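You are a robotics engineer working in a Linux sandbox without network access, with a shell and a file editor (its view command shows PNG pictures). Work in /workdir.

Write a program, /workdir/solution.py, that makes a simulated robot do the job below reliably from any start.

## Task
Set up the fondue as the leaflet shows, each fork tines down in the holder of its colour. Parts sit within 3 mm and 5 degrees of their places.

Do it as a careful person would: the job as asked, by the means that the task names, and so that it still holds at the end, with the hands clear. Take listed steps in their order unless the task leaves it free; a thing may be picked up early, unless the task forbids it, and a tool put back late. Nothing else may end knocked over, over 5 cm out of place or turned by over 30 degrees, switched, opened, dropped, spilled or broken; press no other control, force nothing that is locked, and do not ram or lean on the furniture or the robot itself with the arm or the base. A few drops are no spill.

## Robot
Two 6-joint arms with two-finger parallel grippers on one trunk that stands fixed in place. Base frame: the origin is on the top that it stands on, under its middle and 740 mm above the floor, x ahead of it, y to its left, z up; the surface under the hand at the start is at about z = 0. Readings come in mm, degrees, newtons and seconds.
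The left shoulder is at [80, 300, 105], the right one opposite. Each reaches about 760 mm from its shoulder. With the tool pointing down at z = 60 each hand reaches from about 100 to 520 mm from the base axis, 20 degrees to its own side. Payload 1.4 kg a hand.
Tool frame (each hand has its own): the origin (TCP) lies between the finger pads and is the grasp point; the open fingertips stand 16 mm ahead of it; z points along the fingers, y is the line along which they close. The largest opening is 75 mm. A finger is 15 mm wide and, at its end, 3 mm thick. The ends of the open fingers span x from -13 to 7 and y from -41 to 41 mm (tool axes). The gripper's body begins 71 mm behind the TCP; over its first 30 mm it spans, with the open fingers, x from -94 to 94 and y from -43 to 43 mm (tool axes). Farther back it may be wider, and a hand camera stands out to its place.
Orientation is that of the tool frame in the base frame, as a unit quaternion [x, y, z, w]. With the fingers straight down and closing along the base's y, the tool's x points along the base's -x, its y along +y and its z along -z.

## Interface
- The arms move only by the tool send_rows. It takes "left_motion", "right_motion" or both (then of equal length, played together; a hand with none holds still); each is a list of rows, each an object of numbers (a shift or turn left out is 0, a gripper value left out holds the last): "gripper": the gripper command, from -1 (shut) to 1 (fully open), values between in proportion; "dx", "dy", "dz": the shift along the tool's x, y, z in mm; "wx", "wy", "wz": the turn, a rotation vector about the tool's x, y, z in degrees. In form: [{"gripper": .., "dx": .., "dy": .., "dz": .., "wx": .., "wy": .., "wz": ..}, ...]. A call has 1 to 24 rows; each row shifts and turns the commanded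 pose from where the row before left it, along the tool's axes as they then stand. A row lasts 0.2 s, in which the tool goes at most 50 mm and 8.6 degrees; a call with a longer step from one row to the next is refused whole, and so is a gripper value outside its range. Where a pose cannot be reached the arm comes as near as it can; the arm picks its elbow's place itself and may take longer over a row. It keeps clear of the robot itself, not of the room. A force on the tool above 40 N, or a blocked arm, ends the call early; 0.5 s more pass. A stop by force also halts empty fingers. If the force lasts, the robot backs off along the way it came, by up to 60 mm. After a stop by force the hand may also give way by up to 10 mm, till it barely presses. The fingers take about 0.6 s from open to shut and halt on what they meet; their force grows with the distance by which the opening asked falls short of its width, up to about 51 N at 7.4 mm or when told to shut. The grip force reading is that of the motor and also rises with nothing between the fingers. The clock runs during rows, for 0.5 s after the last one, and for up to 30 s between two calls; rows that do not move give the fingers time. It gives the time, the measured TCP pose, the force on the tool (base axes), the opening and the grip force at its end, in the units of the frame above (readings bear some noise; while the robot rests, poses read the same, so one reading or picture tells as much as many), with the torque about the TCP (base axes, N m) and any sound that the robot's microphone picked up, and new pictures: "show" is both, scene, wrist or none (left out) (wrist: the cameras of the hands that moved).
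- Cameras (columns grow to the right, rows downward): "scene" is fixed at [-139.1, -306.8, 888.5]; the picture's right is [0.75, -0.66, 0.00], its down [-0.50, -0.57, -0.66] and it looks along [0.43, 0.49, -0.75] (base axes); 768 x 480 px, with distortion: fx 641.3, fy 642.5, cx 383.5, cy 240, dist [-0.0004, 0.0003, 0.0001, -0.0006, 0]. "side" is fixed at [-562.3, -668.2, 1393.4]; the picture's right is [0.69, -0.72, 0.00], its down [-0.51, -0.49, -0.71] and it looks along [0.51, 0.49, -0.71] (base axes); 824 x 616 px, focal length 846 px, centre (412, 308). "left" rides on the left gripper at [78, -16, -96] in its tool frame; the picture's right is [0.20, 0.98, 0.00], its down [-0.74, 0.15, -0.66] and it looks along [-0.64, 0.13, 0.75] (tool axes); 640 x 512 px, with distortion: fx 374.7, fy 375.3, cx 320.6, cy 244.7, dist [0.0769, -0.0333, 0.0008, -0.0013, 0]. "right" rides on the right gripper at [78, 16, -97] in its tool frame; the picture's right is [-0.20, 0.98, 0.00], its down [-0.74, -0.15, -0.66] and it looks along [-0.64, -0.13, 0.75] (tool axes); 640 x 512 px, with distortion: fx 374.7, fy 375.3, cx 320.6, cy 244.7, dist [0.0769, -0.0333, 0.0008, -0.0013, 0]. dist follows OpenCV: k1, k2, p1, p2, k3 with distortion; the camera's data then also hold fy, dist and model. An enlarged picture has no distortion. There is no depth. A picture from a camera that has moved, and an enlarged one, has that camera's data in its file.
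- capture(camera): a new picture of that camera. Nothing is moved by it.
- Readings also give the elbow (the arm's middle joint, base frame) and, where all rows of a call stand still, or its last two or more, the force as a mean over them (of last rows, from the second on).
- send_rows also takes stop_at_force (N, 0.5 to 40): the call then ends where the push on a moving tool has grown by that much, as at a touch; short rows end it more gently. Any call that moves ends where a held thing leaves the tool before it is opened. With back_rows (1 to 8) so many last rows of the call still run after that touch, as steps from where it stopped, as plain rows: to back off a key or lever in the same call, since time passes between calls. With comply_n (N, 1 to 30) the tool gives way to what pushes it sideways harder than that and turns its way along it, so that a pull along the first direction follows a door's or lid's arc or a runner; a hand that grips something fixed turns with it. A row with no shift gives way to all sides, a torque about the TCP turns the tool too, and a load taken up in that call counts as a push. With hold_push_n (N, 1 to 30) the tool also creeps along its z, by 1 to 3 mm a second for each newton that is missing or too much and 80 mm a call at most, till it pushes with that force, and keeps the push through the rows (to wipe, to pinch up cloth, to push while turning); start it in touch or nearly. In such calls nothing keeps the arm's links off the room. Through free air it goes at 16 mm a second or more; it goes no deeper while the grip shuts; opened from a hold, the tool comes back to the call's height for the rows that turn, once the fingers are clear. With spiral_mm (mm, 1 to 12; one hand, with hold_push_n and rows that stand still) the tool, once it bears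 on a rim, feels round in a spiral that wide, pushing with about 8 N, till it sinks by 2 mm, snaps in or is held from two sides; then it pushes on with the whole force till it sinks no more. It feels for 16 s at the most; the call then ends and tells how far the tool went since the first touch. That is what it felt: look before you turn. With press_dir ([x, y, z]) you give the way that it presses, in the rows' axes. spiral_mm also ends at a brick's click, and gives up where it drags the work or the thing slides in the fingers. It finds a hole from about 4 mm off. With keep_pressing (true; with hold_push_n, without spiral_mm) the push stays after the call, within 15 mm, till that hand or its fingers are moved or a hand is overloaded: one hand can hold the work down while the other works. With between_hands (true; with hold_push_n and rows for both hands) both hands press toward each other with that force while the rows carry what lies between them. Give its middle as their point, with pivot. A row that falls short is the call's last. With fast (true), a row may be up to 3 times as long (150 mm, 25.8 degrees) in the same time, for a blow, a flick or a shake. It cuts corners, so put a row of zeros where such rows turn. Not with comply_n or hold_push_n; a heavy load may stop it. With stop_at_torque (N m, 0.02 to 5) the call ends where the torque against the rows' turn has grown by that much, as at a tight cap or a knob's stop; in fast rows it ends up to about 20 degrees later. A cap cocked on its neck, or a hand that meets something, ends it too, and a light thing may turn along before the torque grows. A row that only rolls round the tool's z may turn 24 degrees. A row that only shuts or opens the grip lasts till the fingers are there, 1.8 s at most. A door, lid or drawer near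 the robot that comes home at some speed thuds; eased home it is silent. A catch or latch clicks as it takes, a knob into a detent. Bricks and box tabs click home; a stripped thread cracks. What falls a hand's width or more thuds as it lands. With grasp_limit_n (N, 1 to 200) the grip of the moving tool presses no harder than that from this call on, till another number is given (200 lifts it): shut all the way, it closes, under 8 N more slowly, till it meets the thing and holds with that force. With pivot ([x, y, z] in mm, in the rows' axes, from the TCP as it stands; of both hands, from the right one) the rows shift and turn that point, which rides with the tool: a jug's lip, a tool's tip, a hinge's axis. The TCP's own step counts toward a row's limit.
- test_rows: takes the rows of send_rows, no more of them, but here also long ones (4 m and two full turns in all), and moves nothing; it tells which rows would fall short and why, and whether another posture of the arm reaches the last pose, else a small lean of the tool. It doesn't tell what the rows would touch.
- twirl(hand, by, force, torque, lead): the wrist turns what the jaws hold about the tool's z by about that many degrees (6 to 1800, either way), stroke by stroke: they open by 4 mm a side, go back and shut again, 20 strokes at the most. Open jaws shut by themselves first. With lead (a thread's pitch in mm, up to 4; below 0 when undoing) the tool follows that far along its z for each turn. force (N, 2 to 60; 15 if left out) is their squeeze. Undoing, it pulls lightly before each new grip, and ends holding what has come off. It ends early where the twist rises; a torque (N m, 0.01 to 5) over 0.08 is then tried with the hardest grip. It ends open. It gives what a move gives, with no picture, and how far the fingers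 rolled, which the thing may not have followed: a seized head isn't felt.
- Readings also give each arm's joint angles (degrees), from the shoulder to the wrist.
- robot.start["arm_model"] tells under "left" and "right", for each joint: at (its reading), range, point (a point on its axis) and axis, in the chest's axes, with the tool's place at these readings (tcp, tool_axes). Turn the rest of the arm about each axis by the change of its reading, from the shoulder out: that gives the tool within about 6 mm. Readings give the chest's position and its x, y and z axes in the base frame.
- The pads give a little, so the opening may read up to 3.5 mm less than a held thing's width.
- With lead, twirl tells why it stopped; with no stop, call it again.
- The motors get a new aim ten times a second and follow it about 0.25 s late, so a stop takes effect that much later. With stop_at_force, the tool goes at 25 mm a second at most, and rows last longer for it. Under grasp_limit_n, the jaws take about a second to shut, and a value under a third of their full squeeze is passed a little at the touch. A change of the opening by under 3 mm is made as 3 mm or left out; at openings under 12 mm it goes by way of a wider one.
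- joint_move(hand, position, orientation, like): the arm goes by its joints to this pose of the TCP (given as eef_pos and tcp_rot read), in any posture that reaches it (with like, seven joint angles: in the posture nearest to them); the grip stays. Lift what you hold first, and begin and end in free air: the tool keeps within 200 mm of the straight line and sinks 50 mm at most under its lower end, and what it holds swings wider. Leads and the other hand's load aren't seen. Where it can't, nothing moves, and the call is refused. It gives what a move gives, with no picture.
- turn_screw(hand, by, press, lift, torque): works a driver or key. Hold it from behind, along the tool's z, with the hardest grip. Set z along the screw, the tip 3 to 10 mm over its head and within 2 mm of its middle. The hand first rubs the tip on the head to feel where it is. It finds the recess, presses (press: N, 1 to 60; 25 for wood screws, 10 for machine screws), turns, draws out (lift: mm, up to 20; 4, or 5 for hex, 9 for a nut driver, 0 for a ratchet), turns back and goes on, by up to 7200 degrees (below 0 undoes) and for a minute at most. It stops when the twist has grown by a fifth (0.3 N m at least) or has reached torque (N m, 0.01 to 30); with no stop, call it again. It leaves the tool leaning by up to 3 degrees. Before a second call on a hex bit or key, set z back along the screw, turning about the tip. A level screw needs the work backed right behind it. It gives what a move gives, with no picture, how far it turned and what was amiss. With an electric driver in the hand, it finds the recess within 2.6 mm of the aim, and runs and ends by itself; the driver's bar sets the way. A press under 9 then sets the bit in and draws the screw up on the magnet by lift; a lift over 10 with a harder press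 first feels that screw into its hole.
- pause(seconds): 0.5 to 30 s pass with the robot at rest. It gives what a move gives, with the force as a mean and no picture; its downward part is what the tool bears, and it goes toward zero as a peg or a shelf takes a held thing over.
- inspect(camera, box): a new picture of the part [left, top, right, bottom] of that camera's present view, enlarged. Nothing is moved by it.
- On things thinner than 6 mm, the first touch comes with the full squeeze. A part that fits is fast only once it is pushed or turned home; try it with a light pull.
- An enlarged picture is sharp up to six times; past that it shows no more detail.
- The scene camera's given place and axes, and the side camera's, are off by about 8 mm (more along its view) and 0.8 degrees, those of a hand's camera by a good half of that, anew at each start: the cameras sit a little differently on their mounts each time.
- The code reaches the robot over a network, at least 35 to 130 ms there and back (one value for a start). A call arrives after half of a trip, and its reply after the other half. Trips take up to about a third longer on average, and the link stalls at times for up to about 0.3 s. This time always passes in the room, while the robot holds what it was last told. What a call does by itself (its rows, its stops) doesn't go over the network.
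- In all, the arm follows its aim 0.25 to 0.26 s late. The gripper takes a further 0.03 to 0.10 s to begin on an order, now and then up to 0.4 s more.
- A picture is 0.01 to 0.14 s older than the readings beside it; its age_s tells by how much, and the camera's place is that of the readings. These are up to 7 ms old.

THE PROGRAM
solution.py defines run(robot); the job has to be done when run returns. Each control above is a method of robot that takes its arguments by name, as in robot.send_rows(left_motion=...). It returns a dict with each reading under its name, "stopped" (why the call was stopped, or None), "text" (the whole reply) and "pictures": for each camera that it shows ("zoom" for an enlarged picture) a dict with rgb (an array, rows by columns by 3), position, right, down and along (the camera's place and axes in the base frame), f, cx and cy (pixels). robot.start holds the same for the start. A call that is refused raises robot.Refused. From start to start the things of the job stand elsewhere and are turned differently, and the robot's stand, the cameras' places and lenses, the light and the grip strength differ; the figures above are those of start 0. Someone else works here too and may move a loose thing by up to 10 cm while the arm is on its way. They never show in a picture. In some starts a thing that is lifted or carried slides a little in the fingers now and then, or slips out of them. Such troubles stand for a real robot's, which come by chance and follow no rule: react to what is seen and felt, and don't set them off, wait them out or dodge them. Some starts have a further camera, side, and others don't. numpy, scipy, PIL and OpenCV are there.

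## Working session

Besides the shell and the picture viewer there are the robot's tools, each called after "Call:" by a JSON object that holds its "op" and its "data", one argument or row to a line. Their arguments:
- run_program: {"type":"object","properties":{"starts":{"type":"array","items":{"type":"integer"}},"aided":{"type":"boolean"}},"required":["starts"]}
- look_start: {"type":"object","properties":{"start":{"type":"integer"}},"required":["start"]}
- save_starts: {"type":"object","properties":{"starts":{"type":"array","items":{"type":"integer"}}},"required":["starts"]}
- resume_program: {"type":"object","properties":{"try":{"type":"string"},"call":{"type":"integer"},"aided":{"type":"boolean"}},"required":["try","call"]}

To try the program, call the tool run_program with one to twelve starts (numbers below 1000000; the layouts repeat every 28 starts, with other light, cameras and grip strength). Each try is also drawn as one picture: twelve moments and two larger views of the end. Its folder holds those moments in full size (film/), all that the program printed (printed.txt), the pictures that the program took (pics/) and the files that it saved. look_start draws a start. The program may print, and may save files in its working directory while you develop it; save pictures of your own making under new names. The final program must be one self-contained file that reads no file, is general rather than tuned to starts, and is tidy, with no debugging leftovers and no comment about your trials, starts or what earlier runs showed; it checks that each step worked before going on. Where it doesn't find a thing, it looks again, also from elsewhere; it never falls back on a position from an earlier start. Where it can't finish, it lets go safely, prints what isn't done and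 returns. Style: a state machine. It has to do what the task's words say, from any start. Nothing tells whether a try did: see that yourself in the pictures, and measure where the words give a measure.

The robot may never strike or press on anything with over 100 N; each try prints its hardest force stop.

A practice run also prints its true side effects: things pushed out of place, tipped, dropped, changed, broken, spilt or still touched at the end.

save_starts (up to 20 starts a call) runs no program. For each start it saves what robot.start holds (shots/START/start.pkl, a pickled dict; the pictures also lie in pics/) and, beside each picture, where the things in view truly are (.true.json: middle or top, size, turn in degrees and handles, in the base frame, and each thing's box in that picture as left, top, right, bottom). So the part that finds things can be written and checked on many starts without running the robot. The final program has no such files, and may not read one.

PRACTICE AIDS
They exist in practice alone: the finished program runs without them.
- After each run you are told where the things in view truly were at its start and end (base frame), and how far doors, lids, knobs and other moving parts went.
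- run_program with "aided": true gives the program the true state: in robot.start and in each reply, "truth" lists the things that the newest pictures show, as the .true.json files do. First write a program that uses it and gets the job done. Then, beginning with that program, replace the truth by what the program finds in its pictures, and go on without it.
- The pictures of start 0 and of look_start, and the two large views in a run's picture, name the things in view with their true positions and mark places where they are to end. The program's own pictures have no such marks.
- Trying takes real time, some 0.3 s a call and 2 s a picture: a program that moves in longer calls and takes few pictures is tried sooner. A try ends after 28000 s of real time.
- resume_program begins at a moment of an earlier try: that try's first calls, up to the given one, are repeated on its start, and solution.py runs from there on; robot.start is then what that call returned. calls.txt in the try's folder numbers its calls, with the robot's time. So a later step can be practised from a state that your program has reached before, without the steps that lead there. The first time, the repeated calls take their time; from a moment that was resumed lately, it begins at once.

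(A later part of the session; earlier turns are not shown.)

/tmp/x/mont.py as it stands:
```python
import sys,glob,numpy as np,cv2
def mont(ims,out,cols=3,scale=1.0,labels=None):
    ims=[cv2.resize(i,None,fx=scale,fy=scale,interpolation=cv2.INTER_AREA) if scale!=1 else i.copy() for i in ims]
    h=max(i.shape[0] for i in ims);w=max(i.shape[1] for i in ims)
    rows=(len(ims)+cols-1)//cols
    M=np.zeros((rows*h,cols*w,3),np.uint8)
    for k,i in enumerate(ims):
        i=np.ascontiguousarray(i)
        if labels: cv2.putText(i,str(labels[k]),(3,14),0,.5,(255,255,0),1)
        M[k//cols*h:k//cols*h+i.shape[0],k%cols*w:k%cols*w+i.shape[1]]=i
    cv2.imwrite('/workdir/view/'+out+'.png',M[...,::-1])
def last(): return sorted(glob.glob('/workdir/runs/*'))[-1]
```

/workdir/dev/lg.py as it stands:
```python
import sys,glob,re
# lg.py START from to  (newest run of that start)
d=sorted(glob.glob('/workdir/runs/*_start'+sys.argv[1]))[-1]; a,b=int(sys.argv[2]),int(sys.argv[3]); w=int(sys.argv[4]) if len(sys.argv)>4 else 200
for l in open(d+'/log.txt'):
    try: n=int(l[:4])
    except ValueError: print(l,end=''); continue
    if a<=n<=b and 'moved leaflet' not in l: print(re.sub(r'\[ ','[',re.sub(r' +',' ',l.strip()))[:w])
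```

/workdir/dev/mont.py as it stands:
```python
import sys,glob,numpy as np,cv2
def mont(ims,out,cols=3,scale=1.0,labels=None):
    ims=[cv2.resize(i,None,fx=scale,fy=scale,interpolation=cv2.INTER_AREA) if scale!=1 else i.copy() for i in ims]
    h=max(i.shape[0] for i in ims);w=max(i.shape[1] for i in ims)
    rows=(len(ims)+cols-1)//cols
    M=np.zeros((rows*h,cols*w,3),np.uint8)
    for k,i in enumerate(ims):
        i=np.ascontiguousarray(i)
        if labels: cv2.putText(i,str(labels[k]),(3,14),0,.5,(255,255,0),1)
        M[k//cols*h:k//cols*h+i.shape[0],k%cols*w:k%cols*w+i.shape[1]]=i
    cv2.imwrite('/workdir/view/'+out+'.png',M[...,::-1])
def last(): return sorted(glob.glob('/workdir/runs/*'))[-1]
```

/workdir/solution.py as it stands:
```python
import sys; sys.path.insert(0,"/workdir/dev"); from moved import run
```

Call:
{"op": "run_program", "data": {
  "starts": [361,372,373,374,375,376,377,378],
  "aided": true
}}

```text
start 361: the program ran to its end; ended at 662 s after 385 calls; force stops 0; side effects: none; picture: runs/023_start361/film.png
truly, at the start (base frame, mm): fondue slate middle [387.0, 184.0, 34.0], turned 0.0 degrees; blue fondue fork middle [461.0, 5.0, 15.0], turned 4.0 degrees; yellow fondue fork middle [389.0, 0.0, 15.0], turned 4.0 degrees; green fondue fork middle [497.0, 8.0, 15.0], turned 4.0 degrees; white fondue fork middle [425.0, 2.0, 15.0], turned 4.0 degrees; fondue burner middle [311.0, 434.0, 16.0], turned 138.0 degrees; flame ring middle [279.0, 325.0, 6.0], turned -142.0 degrees; pot stand middle [517.0, 385.0, 36.0], turned -99.0 degrees; fondue pot middle [602.0, -53.0, 28.0], turned -90.0 degrees; splash guard middle [443.0, -170.0, 12.0], turned -26.0 degrees; fondue lid middle [281.0, -157.0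, 15.0], turned 115.0 degrees; new cone middle [288.0, -286.0, 17.0], turned -90.0 degrees; crank nut middle [236.0, -406.0, 125.0], turned -90.0 degrees; bridge bar middle [236.0, -406.0, 93.0], turned -90.0 degrees; leaflet middle [448.0, -496.0, 133.0], turned -110.0 degrees; coffee mill middle [236.0, -406.0, 63.0], turned -90.0 degrees
truly, at the end (base frame, mm): fondue slate middle [386.0, 187.0, 34.0], turned -1.0 degrees; blue fondue fork middle [461.0, 5.0, 15.0], turned 4.0 degrees; yellow fondue fork middle [323.0, 180.0, 20.0], turned -162.0 degrees; green fondue fork middle [497.0, 8.0, 15.0], turned 4.0 degrees; white fondue fork middle [464.0, 127.0, 93.0], turned 97.0 degrees; fondue burner middle [311.0, 434.0, 16.0], turned 138.0 degrees; flame ring middle [279.0, 325.0, 6.0], turned -142.0 degrees; pot stand middle [517.0, 385.0, 36.0], turned -99.0 degrees; fondue pot middle [602.0, -53.0, 28.0], turned -90.0 degrees; splash guard middle [443.0, -170.0, 12.0], turned -26.0 degrees; fondue lid middle [281.0, -157.0, 15.0], turned 115.0 degrees; crank nut middle [236.0, -406.0, 125.0], turned -90.0 degrees; mill crank middle [196.0, -406.0, 121.0], turned -180.0 degrees; bridge bar middle [236.0, -406.0, 93.0], turned -90.0 degrees; coffee mill middle [236.0, -406.0, 63.0], turned -90.0 degrees; new cone middle [288.0, -286.0, 17.0], turned -90.0 degrees
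Setback in set_down: the white fork is not in its seat
Setback in pick: the white fork is not where it was
Setback in pick: the fingers missed the white fork
Setback in place: the held thing left the tool
Setback in pick: no hand can get at the yellow fork
Setback in pick: the yellow fork has slipped from the hand
Setback in pick: no hand can get at the yellow fork
Setback in pick: no hand can get at the yellow fork
Setback in pick: no hand can get at the yellow fork
Setback in pick: no hand can get at the yellow fork
Setback in pick: no hand can get at the yellow fork
Setback in pick: no hand can get at the yellow fork
Setback in pick: no hand can get at the yellow fork
Not done: yellow fork

start 372: the program ran to its end; ended at 472 s after 292 calls; force stops 0; side effects: none; picture: runs/023_start372/film.png
truly, at the start (base frame, mm): fondue slate middle [286.0, 222.0, 34.0], turned -95.0 degrees; blue fondue fork middle [373.0, 0.0, 15.0], turned -11.0 degrees; yellow fondue fork middle [302.0, 14.0, 15.0], turned -11.0 degrees; green fondue fork middle [408.0, -7.0, 15.0], turned -11.0 degrees; white fondue fork middle [338.0, 7.0, 15.0], turned -11.0 degrees; fondue burner middle [271.0, 393.0, 16.0], turned -29.0 degrees; flame ring middle [265.0, 497.0, 6.0], turned 156.0 degrees; pot stand middle [477.0, 428.0, 36.0], turned -76.0 degrees; fondue pot middle [552.0, -53.0, 28.0], turned -90.0 degrees; splash guard middle [494.0, -185.0, 12.0], turned -93.0 degrees; fondue lid middle [220.0, -120.0, 15.0], turned -9.0 degrees; new cone middle [238.0, -286.0, 17.0], turned -90.0 degrees; leaflet middle [644.0, 232.0, 133.0], turned -109.0 degrees; fork rest middle [355.0, -3.0, 6.0], turned -101.0 degrees; crank nut middle [186.0, -406.0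, 125.0], turned -90.0 degrees; bridge bar middle [186.0, -406.0, 93.0], turned -90.0 degrees
truly, at the end (base frame, mm): fondue slate middle [286.0, 222.0, 34.0], turned -95.0 degrees; blue fondue fork middle [262.0, 138.0, 93.0], turned -72.0 degrees; yellow fondue fork middle [302.0, 14.0, 15.0], turned -11.0 degrees; green fondue fork middle [408.0, -6.0, 15.0], turned -11.0 degrees; white fondue fork middle [225.0, 142.0, 93.0], turned -111.0 degrees; fondue burner middle [271.0, 393.0, 16.0], turned -29.0 degrees; flame ring middle [265.0, 497.0, 6.0], turned 156.0 degrees; pot stand middle [477.0, 428.0, 36.0], turned -76.0 degrees; fondue pot middle [552.0, -53.0, 28.0], turned -90.0 degrees; splash guard middle [494.0, -185.0, 12.0], turned -93.0 degrees; fondue lid middle [220.0, -120.0, 15.0], turned -9.0 degrees; crank nut middle [186.0, -406.0, 125.0], turned -90.0 degrees; bridge bar middle [186.0, -406.0, 93.0], turned -90.0 degrees; mill crank middle [146.0, -406.0, 121.0], turned -180.0 degrees; leaflet middle [394.0, -496.0, 133.0], turned -109.0 degrees; coffee mill middle [186.0, -406.0, 63.0], turned -90.0 degrees
Setback in pick: the white fork is not where it was
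Setback in place: the held thing left the tool
The fondue is set up.

start 373: the program ran to its end; ended at 406 s after 274 calls; force stops 0; side effects: none; picture: runs/023_start373/film.png
truly, at the start (base frame, mm): fondue slate middle [447.0, 227.0, 34.0], turned -90.0 degrees; blue fondue fork middle [438.0, 13.0, 15.0], turned -2.0 degrees; yellow fondue fork middle [367.0, 16.0, 15.0], turned -2.0 degrees; green fondue fork middle [474.0, 12.0, 15.0], turned -2.0 degrees; white fondue fork middle [403.0, 15.0, 15.0], turned -2.0 degrees; fondue burner middle [284.0, 255.0, 16.0], turned 81.0 degrees; flame ring middle [316.0, 362.0, 6.0], turned -88.0 degrees; pot stand middle [526.0, 438.0, 36.0], turned -79.0 degrees; fondue pot middle [602.0, -59.0, 28.0], turned -90.0 degrees; splash guard middle [536.0, -188.0, 12.0], turned -93.0 degrees; fondue lid middle [236.0, -146.0, 15.0], turned 180.0 degrees; new cone middle [288.0, -286.0, 17.0], turned -90.0 degrees; crank nut middle [236.0, -406.0, 125.0], turned -90.0 degrees; bridge bar middle [236.0, -406.0, 93.0], turned -90.0 degrees; leaflet middle [448.0, -496.0, 133.0], turned -110.0 degrees; coffee mill middle [236.0, -406.0, 63.0], turned -90.0 degrees
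truly, at the end (base frame, mm): fondue slate middle [447.0, 227.0, 34.0], turned -90.0 degrees; blue fondue fork middle [438.0, 13.0, 15.0], turned -2.0 degrees; yellow fondue fork middle [464.0, 148.0, 93.0], turned -30.0 degrees; green fondue fork middle [474.0, 12.0, 15.0], turned -2.0 degrees; white fondue fork middle [387.0, 142.0, 92.0], turned 142.0 degrees; fondue burner middle [284.0, 255.0, 16.0], turned 81.0 degrees; flame ring middle [316.0, 362.0, 6.0], turned -88.0 degrees; pot stand middle [526.0, 438.0, 36.0], turned -79.0 degrees; fondue pot middle [602.0, -59.0, 28.0], turned -90.0 degrees; splash guard middle [536.0, -188.0, 12.0], turned -93.0 degrees; fondue lid middle [236.0, -146.0, 15.0], turned 180.0 degrees; crank nut middle [236.0, -406.0, 125.0], turned -90.0 degrees; mill crank middle [196.0, -406.0, 121.0], turned -180.0 degrees; bridge bar middle [236.0, -406.0, 93.0], turned -90.0 degrees; coffee mill middle [236.0, -406.0, 63.0], turned -90.0 degrees; new cone middle [288.0, -286.0, 17.0], turned -90.0 degrees
Setback in pick: the white fork is not where it was
Setback in place: the held thing left the tool
The fondue is set up.

start 374: the program ran to its end; ended at 636 s after 407 calls; force stops 0; side effects: none; picture: runs/023_start374/film.png
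truly, at the start (base frame, mm): fondue slate middle [497.0, 477.0, 34.0], turned -90.0 degrees; blue fondue fork middle [479.0, 240.0, 15.0], turned -1.0 degrees; yellow fondue fork middle [407.0, 241.0, 15.0], turned -1.0 degrees; green fondue fork middle [515.0, 240.0, 15.0], turned -1.0 degrees; white fondue fork middle [443.0, 241.0, 15.0], turned -1.0 degrees; fondue burner middle [350.0, 655.0, 16.0], turned -24.0 degrees; flame ring middle [330.0, 484.0, 6.0], turned -60.0 degrees; pot stand middle [561.0, 676.0, 36.0], turned -102.0 degrees; fondue pot middle [645.0, 160.0, 28.0], turned -99.0 degrees; splash guard middle [466.0, 76.0, 12.0], turned 166.0 degrees; fondue lid middle [326.0, 358.0, 15.0], turned 171.0 degrees; leaflet middle [494.0, -246.0, 133.0], turned -109.0 degrees; crank nut middle [286.0, -156.0, 125.0], turned -90.0 degrees; bridge bar middle [286.0, -156.0, 93.0], turned -90.0 degrees; coffee mill middle [286.0, -156.0, 63.0], turned -90.0 degrees; mill crank middle [246.0, -156.0, 121.0], turned -180.0 degrees
truly, at the end (base frame, mm): fondue slate middle [497.0, 477.0, 34.0], turned -90.0 degrees; blue fondue fork middle [479.0, 241.0, 15.0], turned 0.0 degrees; yellow fondue fork middle [407.0, 241.0, 15.0], turned -1.0 degrees; green fondue fork middle [551.0, 398.0, 93.0], turned -148.0 degrees; white fondue fork middle [436.0, 395.0, 93.0], turned 91.0 degrees; fondue burner middle [350.0, 655.0, 16.0], turned -24.0 degrees; flame ring middle [330.0, 484.0, 6.0], turned -60.0 degrees; pot stand middle [561.0, 676.0, 36.0], turned -102.0 degrees; fondue pot middle [645.0, 160.0, 28.0], turned -99.0 degrees; splash guard middle [466.0, 76.0, 12.0], turned 166.0 degrees; fondue lid middle [326.0, 358.0, 15.0], turned 171.0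 degrees; crank nut middle [286.0, -156.0, 125.0], turned -90.0 degrees; mill crank middle [246.0, -156.0, 121.0], turned -180.0 degrees; bridge bar middle [286.0, -156.0, 93.0], turned -90.0 degrees; yellow tray middle [248.0, -326.0, 11.0], turned -90.0 degrees; leaflet middle [494.0, -246.0, 133.0], turned -109.0 degrees
Setback in set_down: the white fork is not in its seat
Setback in pick: the white fork is not where it was
Setback in check: no clear way for the left arm
Setback in place: the held thing left the tool
The fondue is set up.

start 375: the program ran to its end; ended at 440 s after 271 calls; force stops 0; side effects: none; picture: runs/023_start375/film.png
truly, at the start (base frame, mm): fondue slate middle [350.0, 200.0, 34.0], turned -8.0 degrees; blue fondue fork middle [302.0, -2.0, 15.0], turned 31.0 degrees; yellow fondue fork middle [241.0, -39.0, 15.0], turned 31.0 degrees; green fondue fork middle [333.0, 17.0, 15.0], turned 31.0 degrees; white fondue fork middle [272.0, -21.0, 15.0], turned 31.0 degrees; fondue burner middle [328.0, 392.0, 16.0], turned 68.0 degrees; flame ring middle [357.0, 488.0, 6.0], turned -10.0 degrees; pot stand middle [479.0, 401.0, 36.0], turned -83.0 degrees; fondue pot middle [550.0, -61.0, 28.0], turned -90.0 degrees; splash guard middle [472.0, -188.0, 12.0], turned -90.0 degrees; fondue lid middle [353.0, -186.0, 15.0], turned 2.0 degrees; leaflet middle [644.0, 232.0, 133.0], turned -109.0 degrees; fork rest middle [291.0, -16.0, 6.0], turned -59.0 degrees; crank nut middle [186.0, -406.0, 125.0], turned -90.0 degrees; leaflet middle [394.0, -496.0, 133.0], turned -109.0 degrees; bridge bar middle [186.0, -406.0, 93.0], turned -90.0 degrees
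truly, at the end (base frame, mm): fondue slate middle [350.0, 200.0, 34.0], turned -8.0 degrees; blue fondue fork middle [392.0, 144.0, 20.0], turned -75.0 degrees; yellow fondue fork middle [241.0, -39.0, 15.0], turned 31.0 degrees; green fondue fork middle [333.0, 17.0, 15.0], turned 31.0 degrees; white fondue fork middle [427.0, 128.0, 92.0], turned -165.0 degrees; fondue burner middle [328.0, 392.0, 16.0], turned 68.0 degrees; flame ring middle [357.0, 488.0, 6.0], turned -10.0 degrees; pot stand middle [479.0, 401.0, 36.0], turned -83.0 degrees; fondue pot middle [550.0, -61.0, 28.0], turned -90.0 degrees; splash guard middle [472.0, -188.0, 12.0], turned -90.0 degrees; fondue lid middle [353.0, -186.0, 15.0], turned 2.0 degrees; crank nut middle [186.0, -406.0, 125.0], turned -90.0 degrees; bridge bar middle [186.0, -406.0, 93.0], turned -90.0 degrees; mill crank middle [146.0, -406.0, 121.0], turned -180.0 degrees; leaflet middle [394.0, -496.0, 133.0], turned -109.0 degrees; coffee mill middle [186.0, -406.0, 63.0], turned -90.0 degrees
Setback in pick: the white fork is not where it was
Setback in place: the held thing left the tool
Setback in pick: no hand can get at the blue fork
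Setback in pick: no hand can get at the blue fork
Setback in pick: no hand can get at the blue fork
Setback in pick: no hand can get at the blue fork
Setback in pick: no hand can get at the blue fork
Setback in pick: no hand can get at the blue fork
Setback in pick: no hand can get at the blue fork
Setback in pick: no hand can get at the blue fork
Setback in pick: no hand can get at the blue fork
Not done: blue fork

start 376: the program ran to its end; ended at 485 s after 320 calls; force stops 0; side effects: none; picture: runs/023_start376/film.png
truly, at the start (base frame, mm): fondue slate middle [330.0, 236.0, 34.0], turned -107.0 degrees; blue fondue fork middle [424.0, 1.0, 15.0], turned 7.0 degrees; yellow fondue fork middle [353.0, -7.0, 15.0], turned 7.0 degrees; green fondue fork middle [460.0, 5.0, 15.0], turned 7.0 degrees; white fondue fork middle [388.0, -3.0, 15.0], turned 7.0 degrees; fondue burner middle [376.0, 415.0, 16.0], turned -30.0 degrees; flame ring middle [265.0, 453.0, 6.0], turned -63.0 degrees; pot stand middle [524.0, 402.0, 36.0], turned -79.0 degrees; fondue pot middle [585.0, -62.0, 28.0], turned -89.0 degrees; splash guard middle [532.0, -193.0, 12.0], turned -92.0 degrees; fondue lid middle [304.0, -158.0, 15.0], turned -149.0 degrees; new cone middle [288.0, -286.0, 17.0], turned -90.0 degrees; crank nut middle [236.0, -406.0, 125.0], turned -90.0 degrees; bridge bar middle [236.0, -406.0, 93.0], turned -90.0 degrees; leaflet middle [444.0, -496.0, 133.0], turned -109.0 degrees; coffee mill middle [236.0, -406.0, 63.0], turned -90.0 degrees
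truly, at the end (base frame, mm): fondue slate middle [330.0, 236.0, 34.0], turned -107.0 degrees; blue fondue fork middle [424.0, 2.0, 15.0], turned 6.0 degrees; yellow fondue fork middle [320.0, 153.0, 92.0], turned 94.0 degrees; green fondue fork middle [460.0, 6.0, 15.0], turned 6.0 degrees; white fondue fork middle [251.0, 177.0, 93.0], turned 83.0 degrees; fondue burner middle [376.0, 415.0, 16.0], turned -30.0 degrees; flame ring middle [265.0, 453.0, 6.0], turned -63.0 degrees; pot stand middle [524.0, 402.0, 36.0], turned -79.0 degrees; fondue pot middle [585.0, -62.0, 28.0], turned -89.0 degrees; splash guard middle [532.0, -193.0, 12.0], turned -92.0 degrees; fondue lid middle [304.0, -158.0, 15.0], turned -149.0 degrees; crank nut middle [236.0, -406.0, 125.0], turned -90.0 degrees; mill crank middle [196.0, -406.0, 121.0], turned -180.0 degrees; bridge bar middle [236.0, -406.0, 93.0], turned -90.0 degrees; coffee mill middle [236.0, -406.0, 63.0], turned -90.0 degrees; new cone middle [288.0, -286.0, 17.0], turned -90.0 degrees
Setback in pick: the white fork is not where it was
Setback in pick: the fingers missed the white fork
Setback in pick: the white fork is not where it was
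Setback in place: the held thing left the tool
The fondue is set up.

start 377: the program ran to its end; ended at 412 s after 269 calls; force stops 0; side effects: none; picture: runs/023_start377/film.png
truly, at the start (base frame, mm): fondue slate middle [393.0, 214.0, 34.0], turned -89.0 degrees; blue fondue fork middle [340.0, -30.0, 15.0], turned -3.0 degrees; yellow fondue fork middle [268.0, -26.0, 15.0], turned -3.0 degrees; green fondue fork middle [376.0, -32.0, 15.0], turned -3.0 degrees; white fondue fork middle [304.0, -28.0, 15.0], turned -3.0 degrees; fondue burner middle [250.0, 385.0, 16.0], turned -113.0 degrees; flame ring middle [211.0, 501.0, 6.0], turned -67.0 degrees; pot stand middle [458.0, 430.0, 36.0], turned -63.0 degrees; fondue pot middle [552.0, -53.0, 28.0], turned -90.0 degrees; splash guard middle [483.0, -189.0, 12.0], turned -86.0 degrees; fondue lid middle [307.0, -200.0, 15.0], turned -83.0 degrees; new cone middle [238.0, -286.0, 17.0], turned -90.0 degrees; fork rest middle [323.0, -36.0, 6.0], turned -93.0 degrees; leaflet middle [644.0, 232.0, 133.0], turned -109.0 degrees; crank nut middle [186.0, -406.0, 125.0], turned -90.0 degrees; bridge bar middle [186.0, -406.0, 93.0], turned -90.0 degrees
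truly, at the end (base frame, mm): fondue slate middle [393.0, 214.0, 34.0], turned -89.0 degrees; blue fondue fork middle [338.0, -31.0, 14.0], turned 150.0 degrees; yellow fondue fork middle [269.0, -28.0, 15.0], turned 0.0 degrees; green fondue fork middle [449.0, 137.0, 93.0], turned 152.0 degrees; white fondue fork middle [334.0, 130.0, 93.0], turned 114.0 degrees; fondue burner middle [250.0, 385.0, 16.0], turned -113.0 degrees; flame ring middle [211.0, 501.0, 6.0], turned -67.0 degrees; pot stand middle [458.0, 430.0, 36.0], turned -63.0 degrees; fondue pot middle [552.0, -53.0, 28.0], turned -90.0 degrees; splash guard middle [483.0, -189.0, 12.0], turned -86.0 degrees; fondue lid middle [307.0, -200.0, 15.0], turned -83.0 degrees; crank nut middle [186.0, -406.0, 125.0], turned -90.0 degrees; bridge bar middle [186.0, -406.0, 93.0], turned -90.0 degrees; mill crank middle [146.0, -406.0, 121.0], turned -180.0 degrees; leaflet middle [394.0, -496.0, 133.0], turned -109.0 degrees; coffee mill middle [186.0, -406.0, 63.0], turned -90.0 degrees
Setback in pick: the white fork is not where it was
Setback in hand_over: the held thing left the tool
The fondue is set up.

start 378: the program ran to its end; ended at 453 s after 299 calls; force stops 0; side effects: none; picture: runs/023_start378/film.png
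truly, at the start (base frame, mm): fondue slate middle [397.0, 227.0, 34.0], turned -90.0 degrees; blue fondue fork middle [387.0, 11.0, 15.0], turned 3.0 degrees; yellow fondue fork middle [315.0, 8.0, 15.0], turned 3.0 degrees; green fondue fork middle [423.0, 13.0, 15.0], turned 3.0 degrees; white fondue fork middle [351.0, 10.0, 15.0], turned 3.0 degrees; fondue burner middle [344.0, 461.0, 16.0], turned 179.0 degrees; flame ring middle [228.0, 183.0, 6.0], turned 24.0 degrees; pot stand middle [465.0, 413.0, 36.0], turned -86.0 degrees; fondue pot middle [552.0, -53.0, 28.0], turned -90.0 degrees; splash guard middle [532.0, -187.0, 12.0], turned 95.0 degrees; fondue lid middle [301.0, -153.0, 15.0], turned 165.0 degrees; new cone middle [238.0, -286.0, 17.0], turned -90.0 degrees; leaflet middle [644.0, 232.0, 133.0], turned -109.0 degrees; fork rest middle [370.0, 4.0, 6.0], turned -87.0 degrees; crank nut middle [186.0, -406.0, 125.0], turned -90.0 degrees; leaflet middle [394.0, -496.0, 133.0], turned -109.0 degrees
truly, at the end (base frame, mm): fondue slate middle [397.0, 227.0, 34.0], turned -90.0 degrees; blue fondue fork middle [378.0, 149.0, 93.0], turned 140.0 degrees; yellow fondue fork middle [322.0, 10.0, 14.0], turned -174.0 degrees; green fondue fork middle [423.0, 13.0, 15.0], turned 3.0 degrees; white fondue fork middle [337.0, 148.0, 93.0], turned 46.0 degrees; fondue burner middle [344.0, 461.0, 16.0], turned 179.0 degrees; flame ring middle [228.0, 183.0, 6.0], turned 24.0 degrees; pot stand middle [465.0, 413.0, 36.0], turned -86.0 degrees; fondue pot middle [552.0, -53.0, 28.0], turned -90.0 degrees; splash guard middle [532.0, -187.0, 12.0], turned 95.0 degrees; fondue lid middle [301.0, -153.0, 15.0], turned 165.0 degrees; crank nut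 middle [186.0, -406.0, 125.0], turned -90.0 degrees; bridge bar middle [186.0, -406.0, 93.0], turned -90.0 degrees; mill crank middle [146.0, -406.0, 121.0], turned -180.0 degrees; leaflet middle [394.0, -496.0, 133.0], turned -109.0 degrees; new cone middle [238.0, -286.0, 17.0], turned -90.0 degrees
Setback in pick: the white fork is not where it was
Setback in place: the held thing left the tool
The fondue is set up.
```

```bash
cd /workdir/dev; cp full.py ../solution.py; for s in 361 374 376 375; do echo == $s; grep -E 'SETBACK|SHIFTED|FORGOT|DROP|grasp ' ../runs/023_start$s/log.txt | cut -c1-170 | head -16; done
```

```text
== 361
  40    68  grasp left white fork offer tilt 33 at [419.9 -10.6  29.4] q [-35.7  34.2  84.5  39.3  25.1  45.5]
  78   113 SETBACK set_down Setback the white fork is not in its seat
 101   136 SHIFTED white fork [ 116.8 -102.9    3.9]
 117   174 FORGOTTEN
 118   180  grasp right white fork across tilt 16 at [422.8 -22.8  29.2] q [ 27.   43.2  71.3  70.2 -15.  114.4]
 122   188 SETBACK pick Setback the white fork is not where it was
 139   226  grasp right white fork offer tilt 27 at [ 111.4 -118.6   28.1] q [ 48.9   5.2 130.9  55.9 -25.3  15.2]
 157   250 SETBACK pick Setback the fingers missed the white fork
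 161   258  grasp left yellow fork across tilt 23 at [381.3 -25.6  28.1] q [-55.8  56.9  48.7  75.8 -22.2  27.5]
 180   285 DROP yellow fork from [321.1 186.   68.1] tilt 84
 183   289 SETBACK place Stopped the held thing left the tool
 194   313 SETBACK pick Setback no hand can get at the yellow fork
 200   327  grasp left yellow fork offer tilt 29 at [324.9 166.5  37.9] q [-19.    2.4 123.4  43.1  26.7  64.5]
 222   356 SETBACK pick Setback the yellow fork has slipped from the hand
 225   363  grasp right white fork offer tilt 19 at [ 101.4 -111.    17.3] q [ 61.6  11.9 124.3  60.7 -11.5  31.3]
 251   397  grasp left white fork take tilt 85 at [258.9 -71.9 233.5] q [-70.2 -15.1 139.3 -26.3 -36.2 -77.4]
== 374
  70   146  grasp left white fork offer tilt 3 at [433.2 221.9  28.6] q [ -3.9  26.1  95.4  59.1   2.9 -92.1]
  99   180 SETBACK set_down Setback the white fork is not in its seat
 122   204 SHIFTED white fork [239.5 209.9   6.9]
 140   246 FORGOTTEN
 142   254  grasp left white fork across tilt 12 at [433.1 215.9  29.6] q [-23.5  33.9  86.   65.3 -11.   67.9]
 146   262 SETBACK pick Setback the white fork is not where it was
 156   282  grasp left white fork across tilt 27 at [219.6 206.4  30.7] q [-39.4 -27.1 146.7  45.5 -21.5 -53.1]
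 211   365 SETBACK check Setback no clear way for the left arm
 214   381  grasp left green fork across tilt 16 at [506.6 216.   28.8] q [-21.   41.8  73.6  60.6 -14.9  68.3]
 236   409 DROP green fork from [469.9 323.1 100.1] tilt 60
 239   413 SETBACK place Stopped the held thing left the tool
 244   421  grasp left green fork offer tilt 26 at [491.4 335.2  25. ] q [ -1.9  25.5  99.3  31.8 -10.8  27.9]
 289   472  grasp left green fork across tilt 15 at [205.1  50.6  16.3] q [-74.7  15.4 115.6  50.6 -14.4  43.2]
 351   554  grasp left white fork across tilt 78 at [424.9 392.8 122.1] q [ -8.9   2.7 129.4   0.7 -71.7 -38.9]
== 376
  51   102  grasp left white fork offer tilt 18 at [389.8 -22.9  28.6] q [-43.5  39.6  73.2  54.   12.1  39. ]
  94   151 SHIFTED white fork [239.9  20.3   1.7]
 109   183 FORGOTTEN
 110   188  grasp right white fork across tilt 27 at [390.9 -33.1  29.2] q [ 34.1  29.2  90.9  46.9 -24.2 -58.8]
 114   196 SETBACK pick Setback the white fork is not where it was
 121   210  grasp right white fork across tilt 28 at [249.7 -12.2  32. ] q [ 56.8   3.9 125.2  24.   -7.9 -35. ]
 127   227  grasp left white fork across tilt 23 at [302.  -27.   27.5] q [-65.8  38.8  80.1  60.3 -22.3  32.1]
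 147   251 SETBACK pick Setback the fingers missed the white fork
 151   260  grasp right white fork across tilt 29 at [306.6 -27.6  26.1] q [ 48.3   9.  121.3  22.1  -6.5 -32.2]
 155   267 SETBACK pick Setback the white fork is not where it was
 157   270  grasp right yellow fork across tilt 29 at [361.4 -35.5  29.2] q [ 34.3  31.6  87.6  56.2 -28.5 -57.7]
 179   294 DROP yellow fork from [347.6  12.6  71.7] tilt 85
 182   298 SETBACK place Stopped the held thing left the tool
 189   312  grasp left yellow fork across tilt 24 at [340.8 -12.5  24.3] q [-60.5  40.1  79.3  58.2 -22.7  38.3]
 249   394  grasp left white fork across tilt 25 at [306.5 -17.   17. ] q [-65.1  41.2  79.7  61.4 -24.1  31. ]
== 375
  52   104  grasp right white fork across tilt 12 at [283.2 -47.7  28.4] q [ 35.3  15.6 113.1  50.6 -12.7  96.1]
  92   150 SHIFTED white fork [147.8 -87.9   3.7]
 109   189 FORGOTTEN
 110   192  grasp right white fork across tilt 12 at [282.5 -47.6  26.8] q [ 35.3  16.  113.7  49.7 -13.2  96.4]
 114   199 SETBACK pick Setback the white fork is not where it was
 133   238  grasp right white fork across tilt 12 at [ 175.1 -115.8   28.2] q [ 37.3  -6.3 137.3  50.9 -13.   83.9]
 194   319  grasp right blue fork across tilt 12 at [314.3 -29.4  29. ] q [ 34.9  22.9 103.2  53.2 -12.8  96.2]
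 214   351 DROP blue fork from [369.2 159.1 139.9] tilt 22
 217   355 SETBACK place Stopped the held thing left the tool
 223   368 SETBACK pick Setback no hand can get at the blue fork
 234   393 SETBACK pick Setback no hand can get at the blue fork
 239   400 SETBACK pick Setback no hand can get at the blue fork
 244   405 SETBACK pick Setback no hand can get at the blue fork
 249   411 SETBACK pick Setback no hand can get at the blue fork
 254   416 SETBACK pick Setback no hand can get at the blue fork
 259   422 SETBACK pick Setback no hand can get at the blue fork
```

```bash
cd /workdir/dev; python lg.py 361 58 101 210 | grep -v outlook; echo; python lg.py 361 122 157 210; echo;  python lg.py 376 114 155 210
```

```text
58 91 app l z 20 err [-0.8 -1.3 -0. 0.1 -0.2 -0.1] trim [-0.9 -2.7 3.6 -0.6 -0.2 -0.3] F [-1.7 0.9 -2.4]
59 92 app l z 20 err [0.4 1. -0.5 0.2 -0.2 0.2] trim [-0.7 -2. 3.2 -0.5 -0.3 -0.3] F [-3.1 3. -2.3]
60 92 app l z 20 err [1.6 1. 0.1 0.2 -0.3 0.3] trim [0.4 -1.3 3.3 -0.4 -0.4 -0.1] F [6.6 -2.7 -0.5]
61 93 app l z 20 err [1.1 1.3 -0.5 0.2 -0.2 0.3] trim [1.1 -0.4 2.9 -0.3 -0.5 0. ] F [-2.5 3.2 -2.4]
62 95 grasped True gap 9.9
65 98 look l gap 9.9 white 97/0.91 [-2.6 0.4 3.7 2. 0.5 0.8]; err [-6.7 6.1 2.4] tilt 89.0/86
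65 98 SET_DOWN white fork
65 98 put left white fork at [263.9 -20. 1.8] q [-63.5 27. 97. 54. 34.6 87. ]
68 105 look l gap 9.9 white 95/0.84 [-0.7 -0.1 -1.2 -0.3 0.7 0.3]; err [-5.8 4. 3. ] tilt 88.1/86
69 106 app l z 17 err [1.7 -3.3 -0.7 -0.8 -0.2 -0.3] trim [1. -2. -0.3 -0.4 -0.1 -0.2] F [1.1 -0.9 2.1]
70 107 app l z 13 err [1.2 -1.4 -1.5 -0.3 0.1 -0.2] trim [1.8 -2.8 -1.1 -0.5 -0. -0.3] F [0.6 0.6 3. ]
71 108 app l z 9 err [0.4 1. -0.4 -0.3 0.1 0.1] trim [2.1 -2.1 -1.2 -0.7 0. -0.2] F [0.1 0.1 2.7]
73 109 look l gap 9.9 white 95/0.78 [-0.4 -0.1 -0.3 -0.1 0.1 -0. ]; err [-6. 2.7 2.9] tilt 88.1/86
74 110 app l z 5 err [-0.6 0.1 0.9 0.2 -0.1 0.2] trim [1.8 -2.2 -0.8 -0.6 -0. -0.2] F [0.7 -2.1 5.8]
75 111 app l z 2 err [0.4 0.4 -0.8 0.3 -0.5 0. ] trim [1.9 -2.1 -1.4 -0.5 -0.2 -0.1] F [1.4 -2.1 10. ]
76 112 app l z 2 err [0.4 0.4 -0.5 0.4 -0.6 -0. ] trim [2.1 -1.8 -2.3 -0.3 -0.5 -0.2] F [3.1 -1.4 8.9]
78 113 look l gap 9.9 white 94/0.93 [0.4 -0.8 3.5 1. -1.6 -0.5]; err [-5.4 3.1 2. ] tilt 89.1/88
78 113 SETBACK set_down Setback the white fork is not in its seat
78 113 RECOVER white fork
81 117 SET_DOWN white fork
81 117 put left white fork at [183.9 -60. 1.8] q [-76.2 26.7 97.8 44.5 34.1 71.3]
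84 121 look l gap 9.9 white 95/0.80 [-0. 0.1 1.7 0.2 -1. 0.1]; err [-5.1 1.6 3.7] tilt 89.1/88
85 122 app l z 17 err [-0.2 -1.7 -1.9 -0.5 0.8 0.1] trim [0. -1.2 -0.5 -0.3 0.4 0.1] F [0.9 0. 2.1]
86 123 app l z 13 err [-1.4 -0.3 -0.4 -0.6 0.2 -0.1] trim [-1. -1.3 -0.4 -0.6 0.5 0. ] F [-1.7 2.5 1. ]
87 124 app l z 9 err [-0.9 0.6 -0.3 -0.1 0.1 -0.1] trim [-1.6 -0.8 -0.6 -0.6 0.6 -0. ] F [-0.8 0.8 3. ]
89 125 look l gap 9.9 white 94/0.87 [-0.3 -0.6 -1.4 -0.2 0.6 -0.2]; err [-5.3 2.2 3.3] tilt 87.4/87
90 126 app l z 5 err [-0.4 1.5 -0.3 0.5 -0.4 0.2] trim [-1.9 0. -1.3 -0.3 0.4 0.1] F [0.2 0.6 3.5]
91 126 app l z 2 err [0.7 1. -0.6 0.6 -0.5 -0. ] trim [-1.6 0.4 -1.9 -0.2 0.2 0.1] F [5.4 -1.6 10.8]
92 127 app l z 2 err [0.8 1. -0.5 0.6 -0.5 -0. ] trim [-1.1 1.1 -2.9 0.1 -0. 0. ] F [4. -2.1 10.1]
93 128 app l z 2 err [1.3 1. -0.5 0.7 -0.4 -0.1] trim [-0.3 1.7 -3.8 0.5 -0.2 0. ] F [5.6 -1.5 11. ]
94 129 app l z 2 err [1.2 1.6 -0.9 0.5 -0.5 0.1] trim [0.5 2.7 -5. 0.8 -0.5 0.1] F [-0.4 7. 8.5]
96 130 look l gap 9.9 white 94/0.87 [0.2 -0.5 1.6 0.5 -0.6 -0.3]; err [-7.3 2.1 1.8] tilt 88.1/88
97 131 release: off goal [-0.9 -2.1 2.5 -0.1 -0.2 -0.4]
101 136 look l gap 23.9 white 121/0.82 [3.6 -4.6 -4. -0.9 0.5 -1.9]; err [-4.2 0.1 -2.1] tilt 87.2/90
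101 136 SHIFTED white fork [116.8 -102.9 3.9]

122 188 look r gap 28.1 !splas 93/0.65; !white 101/0.27 [0.2 2.4 0.1 -0. -0.1 -0.1] MISSING; err [297.8 110. 9.6] tilt 87.1/90; vg 2.84
122 188 SETBACK pick Setback the white fork is not where it was
122 188 RECOVER white fork
128 196 look r gap 9.9 !slate 13/1.00; !white 58/0.24 MISSING; err [297.8 110. 9.6] tilt 87.1/90; vg 2.84
133 210 look l gap 9.9 slate 167/0.86; !white 48/0.25 MISSING; err [297.8 110. 9.6] tilt 87.1/90; serr [-7. 5.9 0.2]; vg 2.80
139 226 look r gap 9.9 slate 196/0.94; white 49/0.82 found; err [5.6 -2.4 9.5] tilt 86.9/90; serr [-7. 5.6 0.1]
139 226 PICK white fork
139 226 grasp right white fork offer tilt 27 at [111.4 -118.6 28.1] q [48.9 5.2 130.9 55.9 -25.3 15.2]
144 236 look r gap 28.1 white 106/0.80 [-3.7 3.4 -2.1 0.6 -0.1 -0.4]; err [1.7 0.9 4.8] tilt 86.7/90
145 238 app r z 29 err [-0.3 2.3 -0.8 0.3 -0.3 -0.4] trim [-0.2 1.6 -0.5 0.1 -0.1 -0.2] F [0.4 -1.3 2.2]
146 239 app r z 29 err [0. 1.3 1. -0. 0. -0.5] trim [-0.2 2.5 0.2 0.1 -0.1 -0.5] F [3.4 0.3 -0.3]
147 240 app r z 29 err [0.1 0.9 1.3 0.1 0.1 -0.1] trim [-0.1 3.1 1.1 0.2 -0.1 -0.5] F [2.9 3.8 -0.5]
148 240 app r z 29 err [-0.4 -0.1 0.9 0. 0.1 0. ] trim [-0.4 3.1 1.7 0.2 -0. -0.5] F [1.1 -0.8 -2.3]
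150 242 look r gap 28.1 white 121/0.77 [-3.6 -2.9 0.2 -0.1 0.3 -0.6]; err [1.7 0.8 5.1] tilt 86.8/90
151 243 app r z 16 err [-1. -0.3 -1. 0.2 0.1 -0.2] trim [-0.8 2.9 0.4 0.3 -0.1 -0.6] F [-0.1 -0.6 2.8]
152 244 app r z 16 err [-1. -0.3 0.2 -0. 0.2 -0.1] trim [-1.4 2.6 0.5 0.2 0.1 -0.6] F [0.7 -1. 2. ]
154 245 look r gap 28.1 white 125/0.77 [-0.3 1.5 0.1 0.1 -0. 0.3]; err [1.5 1. 4.8] tilt 86.8/90
155 246 app r z 13 err [-0.2 -0.1 -0. 0.3 0.1 0.1] trim [-0.9 2.8 0.3 0.4 -0. -0.5] F [1.1 -0.2 6.3]
156 248 moved white fondue fork [121.0, -103.0, 6.0] -> [117.0, -102.0, 6.0] tilt 90 yaw -61.0
157 250 moved white fondue fork [117.0, -102.0, 6.0] -> [119.0, -107.0, 6.0] tilt 90 yaw -62.0
157 250 SETBACK pick Setback the fingers missed the white fork
157 250 RECOVER white fork

114 196 look r gap 28.1 slate 196/0.88; !white 102/0.30 [-2.8 0.2 -0.1 -0.1 0.1 -1.9] MISSING; err [146.6 -19.3 8.7] tilt 87.1/90; serr [-2.1 3.3 0.2]
114 196 SETBACK pick Setback the white fork is not where it was
114 196 RECOVER white fork
121 210 look r gap 9.9 white 55/0.87 found; err [10.4 1.6 11.3] tilt 86.5/90; vg 4.61
121 210 PICK white fork
121 210 grasp right white fork across tilt 28 at [249.7 -12.2 32. ] q [56.8 3.9 125.2 24. -7.9 -35. ]
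124 220 moved white fondue fork [241.0, 18.0, 6.0] -> [316.0, 10.0, 6.0] tilt 90 yaw -10.0
126 221 look r gap 28.1 slate 125/0.91; white 88/0.97 [-5.6 -4.6 -0.5 0. 0. 1.2]; err [-4.3 -8.3 8.4] tilt 87.0/90; serr [-2. 3.2 0.2]
126 221 grasped False gap 28.1
126 221 PICK white fork
127 227 grasp left white fork across tilt 23 at [302. -27. 27.5] q [-65.8 38.8 80.1 60.3 -22.3 32.1]
131 235 look l gap 27.7 white 84/0.67 [-0. 1.4 -0.3 -0. 0. 0.9]; err [-2.7 -8. 8.7] tilt 87.1/90
132 237 app l z 33 err [1. -2.1 -1.9 0.3 -0.2 -0.5] trim [0.6 -1.5 -1.3 0.1 -0.1 -0.3] F [-1. 0.6 1.7]
133 238 app l z 33 err [0.1 -1.7 0.9 0. -0.1 -0.5] trim [0.7 -2.7 -0.7 0.2 -0.2 -0.5] F [-2.7 7.9 0.6]
134 238 app l z 33 err [-2.1 1.8 0.1 0.4 0.2 -0.5] trim [-0.7 -1.4 -0.6 0.3 -0.1 -0.7] F [-2.5 7.7 -0.1]
135 239 app l z 33 err [-1.2 -0.2 1.7 -0.2 -0.1 -0. ] trim [-1.5 -1.6 0.6 0.3 -0.1 -0.8] F [2.5 -6.3 -0.4]
137 240 look l gap 27.7 white 92/0.65 [-1.7 1.5 -0.4 -0.1 0. 0.7]; err [-1.9 -6.6 7.4] tilt 87.1/90
138 242 app l z 18 err [0.3 -0.6 -4.6 -0.2 -0.1 0.2] trim [-1.4 -1.9 -2.7 0.2 -0.2 -0.7] F [0.1 0.1 2.4]
139 243 app l z 18 err [-0. 0.5 -0.4 -0.2 -0.1 0.2] trim [-1.4 -1.6 -2.9 0.1 -0.3 -0.6] F [0.8 1. 2.5]
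141 244 look l gap 27.7 white 128/0.74 [-1.8 1.3 -1.1 0.1 -0. 1.2]; err [-1.3 -6.6 5.8] tilt 87.1/90
142 245 app l z 14 err [1. 0.4 0.3 -0.1 -0. 0.4] trim [-0.7 -1.7 -2.5 0.2 -0.2 -0.5] F [-0.8 1.2 2.5]
143 246 app l z 14 err [1.1 2. 0.8 0.1 0. 0.4] trim [0.1 -0.3 -1.9 0.2 -0.2 -0.3] F [-1.4 7.2 -0.3]
144 247 app l z 14 err [-0.4 -0.1 1.5 0. -0. 0.2] trim [-0.2 -0.4 -0.8 0.2 -0.2 -0.2] F [-0.7 -8.3 3.2]
145 248 app l z 14 err [-0.5 -0.2 1.3 0. -0. 0.1] trim [-0.5 -0.5 0.1 0.2 -0.2 -0.1] F [1.5 -4.2 -0.7]
147 251 moved white fondue fork [317.0, 11.0, 6.0] -> [313.0, 11.0, 6.0] tilt 90 yaw -10.0
147 251 SETBACK pick Setback the fingers missed the white fork
147 251 RECOVER white fork
150 254 PICK white fork
151 260 grasp right white fork across tilt 29 at [306.6 -27.6 26.1] q [48.3 9. 121.3 22.1 -6.5 -32.2]
155 267 look r gap 28.1 slate 149/0.91; !white 82/0.95 [-2.5 5.7 -1.3 2.1 -0.3 1.8] MISSING; err [1.3 -7. 6.7] tilt 87.1/90; serr [-2. 3. 0.2]
155 267 SETBACK pick Setback the white fork is not where it was
155 267 RECOVER white fork
```

```bash
cd /workdir/dev; python lg.py 361 194 224 200; python lg.py 374 205 214 200; ls ../runs/023_start361/snap ../runs/023_start375/snap | tr '\n' ' '; ls ../runs/023_start361/ov | tr '\n' ' ' | cut -c200-500;  ls ../runs/023_start375/ov | tr '\n' ' ' | cut -c300-600; cat ov.py
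```

```text
194 313 look r gap 9.9 slate 299/0.90; yello 56/0.91 found; err [-6. 6. -4.5] tilt 90.9/93; serr [-7.6 5.8 0.3]
194 313 PICK yellow fork
194 313 SETBACK pick Setback no hand can get at the yellow fork
194 313 RECOVER yellow fork
199 320 look r gap 9.9 slate 324/0.90; yello 37/0.92 found; err [-7.3 5. 1.3] tilt 91.0/93; serr [-7.5 5.8 0.3]
199 320 PICK yellow fork
200 327 grasp left yellow fork offer tilt 29 at [324.9 166.5 37.9] q [-19. 2.4 123.4 43.1 26.7 64.5]
204 334 look l gap 28.1 slate 435/0.86; !lid 34/0.62; yello 119/0.91 [-0.7 0.3 3.5 2.6 2.9 0.5]; err [-7.5 5.5 1.1] tilt 93.7/93; serr [-7.6 5.8 0.4]
205 336 app l z 42 err [3. -1.3 2.4 0.3 -0.4 0.6] trim [2. -1. 1.7 0.1 -0.2 0.3] F [0.7 0.9 3. ]
206 336 app l z 42 err [0.1 -0.8 2.6 -0. -0.2 0.2] trim [2.1 -1.6 3.5 0.1 -0.3 0.4] F [-3.5 1.6 -1.8]
207 337 app l z 42 err [-1.2 0.2 1.1 -0.1 0. 0.1] trim [1.2 -1.4 4.3 0.1 -0.3 0.5] F [-3.2 1.4 -2.1]
208 338 app l z 42 err [-1.1 0.8 0.1 -0.1 0.2 0.3] trim [0.5 -0.8 4.3 0. -0.2 0.6] F [2.1 0.4 -2.5]
210 339 look l gap 28.1 slate 450/0.84; yello 134/0.93 [-0.4 -0. 0.8 0.2 2.2 0.2]; err [-7.8 5.5 1.4] tilt 94.0/93; serr [-7.7 5.8 0.4]
211 341 app l z 29 err [1.1 0.4 -2.5 -0. -0.2 0.2] trim [2. -1.1 2.5 0.1 -0.4 0.6] F [0. 0.4 2.8]
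212 342 app l z 29 err [1.1 0.7 -0.2 0. -0.2 0.1] trim [2.7 -0.6 2.4 0.1 -0.5 0.6] F [-2.8 3.4 7.1]
213 342 app l z 29 err [1.1 0.8 -0.2 0. -0.3 -0.1] trim [3.4 -0.1 2.2 0.1 -0.6 0.6] F [-4.8 2.6 5.3]
214 343 app l z 29 err [1.3 0.9 -0.1 0.1 -0.2 0. ] trim [4.3 0.5 2.2 0.1 -0.7 0.6] F [3. 0.3 8.2]
216 344 look l gap 28.1 slate 445/0.84; yello 147/0.95 [-0.3 -0.1 0.3 0. 1.4 0.1]; err [-8. 5.5 1.6] tilt 94.1/93; serr [-7.7 5.8 0.4]
217 345 app l z 26 err [1.1 0.8 -2.3 0.4 -0.4 -0.4] trim [5. 1.1 0.6 0.4 -0.9 0.4] F [-3.2 2.6 15.4]
218 346 app l z 26 err [1.5 1.3 -1.8 0.8 -0.8 -0.4] trim [6. 1.9 -0.6 0.7 -1.3 0.2] F [-4. 4.6 18.5]
219 347 app l z 26 err [1.4 0.9 -1.7 0.8 -0.8 -0.6] trim [6.9 2.5 -1.8 1.1 -1.7 -0.1] F [-1.4 2.3 20.8]
220 348 app l z 26 err [1.2 0.3 -1.3 0.8 -0.6 -0.7] trim [7.8 2.6 -2.7 1.5 -2. -0.5] F [-4.7 6.6 21.9]
221 354 moved yellow fondue fork [331.0, 180.0, 24.0] -> [325.0, 180.0, 23.0] tilt 93 yaw 9.0
221 354 grasped True gap 15.6
222 356 moved fondue slate [387.0, 184.0, 34.0] -> [386.0, 187.0, 34.0] tilt 0 yaw -1.0
222 356 SETBACK pick Setback the yellow fork has slipped from the hand
222 356 RECOVER yellow fork
224 358 PICK white fork
206 359 look l gap 9.8 slate 431/0.92; white 58/0.88 [0.5 0.8 0.1 0.4 -0.3 -0.2]; err [-10.3 12.2 1.3] tilt 2.4/2; serr [-13.3 14.6 0.3]; vg 1.89
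207 360 release: off goal [0.6 -0.7 1.1 2.2 -0.7 0.1] TRUE [3. -2. 0.] tilt 2
211 365 look l gap 23.8 slate 461/0.91; white 76/0.96 [0.1 1.8 -0.1 2.2 0.4 0.1]; err [-10.6 12.1 1. ] tilt 4.4/3; serr [-13.4 14.6 0.3]; vg 2.07
211 365 CHECK white fork
211 365 outlook l 1.00
211 365 outlook r 1.97
211 365 SETBACK check Setback no clear way for the left arm
211 365 RECOVER white fork
213 376 PICK green fork
214 381 grasp left green fork across tilt 16 at [506.6 216. 28.8] q [-21. 41.8 73.6 60.6 -14.9 68.3]
../runs/023_start361/snap: 0022_survey.pkl 0040_pick.pkl 0065_set_down.pkl 0081_set_down.pkl 0118_pick.pkl 0139_pick.pkl 0160_pick.pkl 0179_place.pkl 0194_pick.pkl 0199_pick.pkl 0224_pick.pkl 0247_hand_over.pkl 0276_place.pkl 0312_check.pkl 0344_pick.pkl 0351_pick.pkl 0357_pick.pkl 0362_pick.pkl 0367_pick.pkl 0378_pick.pkl 0384_give_up.pkl 0384_pick.pkl  ../runs/023_start375/snap: 0022_survey.pkl 0038_pick.pkl 0072_set_down.pkl 0110_pick.pkl 0133_pick.pkl 0154_place.pkl 0193_check.pkl 0193_pick.pkl 0212_place.pkl 0223_pick.pkl 0234_pick.pkl 0239_pick.pkl 0244_pick.pkl 0249_pick.pkl 0254_pick.pkl 0259_pick.pkl 0264_pick.pkl 0269_give_up.pkl 0269_pick.pkl 133.jpg 0139.jpg 0144.jpg 0150.jpg 0154.jpg 0165.jpg 0168.jpg 0171.jpg 0179.jpg 0188.jpg 0194.jpg 0199.jpg 0204.jpg 0210.jpg 0216.jpg 0229.jpg 0233.jpg 0239.jpg 0247.jpg 0251.jpg 0255.jpg 0260.jpg 0266.jpg 0274.jpg 0275.jpg 0280.jpg 0284.jpg 0289.jpg 0290.jpg 0305.jpg 0306.jpg 0311.jpg 0312.jpg 0317.
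86.jpg 0187.jpg 0192.jpg 0193.jpg 0199.jpg 0204.jpg 0207.jpg 0212.jpg 0223.jpg 0231.jpg 0234.jpg 0239.jpg 0244.jpg 0249.jpg 0254.jpg 0259.jpg 0264.jpg 0269.jpg 
import sys,cv2,glob
from mont import mont
d=sys.argv[1]; d=d if '/' in d else sorted(glob.glob('/workdir/runs/*_start'+d))[-1]
ns=sys.argv[2:]; ims=[cv2.imread('%s/ov/%04d.jpg'%(d,int(n)))[...,::-1] for n in ns]
mont(ims,'a',2 if len(ns)<=4 else 3,1 if len(ns)<=4 else .8,ns)
```

```bash
cd /workdir/dev; python - <<'EOF'
import cv2
from mont import mont
L=[('361',204),('361',216),('361',233),('375',223),('375',234),('374',211)]
mont([cv2.imread('/workdir/runs/023_start%s/ov/%04d.jpg'%a)[...,::-1] for a in L],'a',3,.8,L)
EOF
```

```text
(no output)
```

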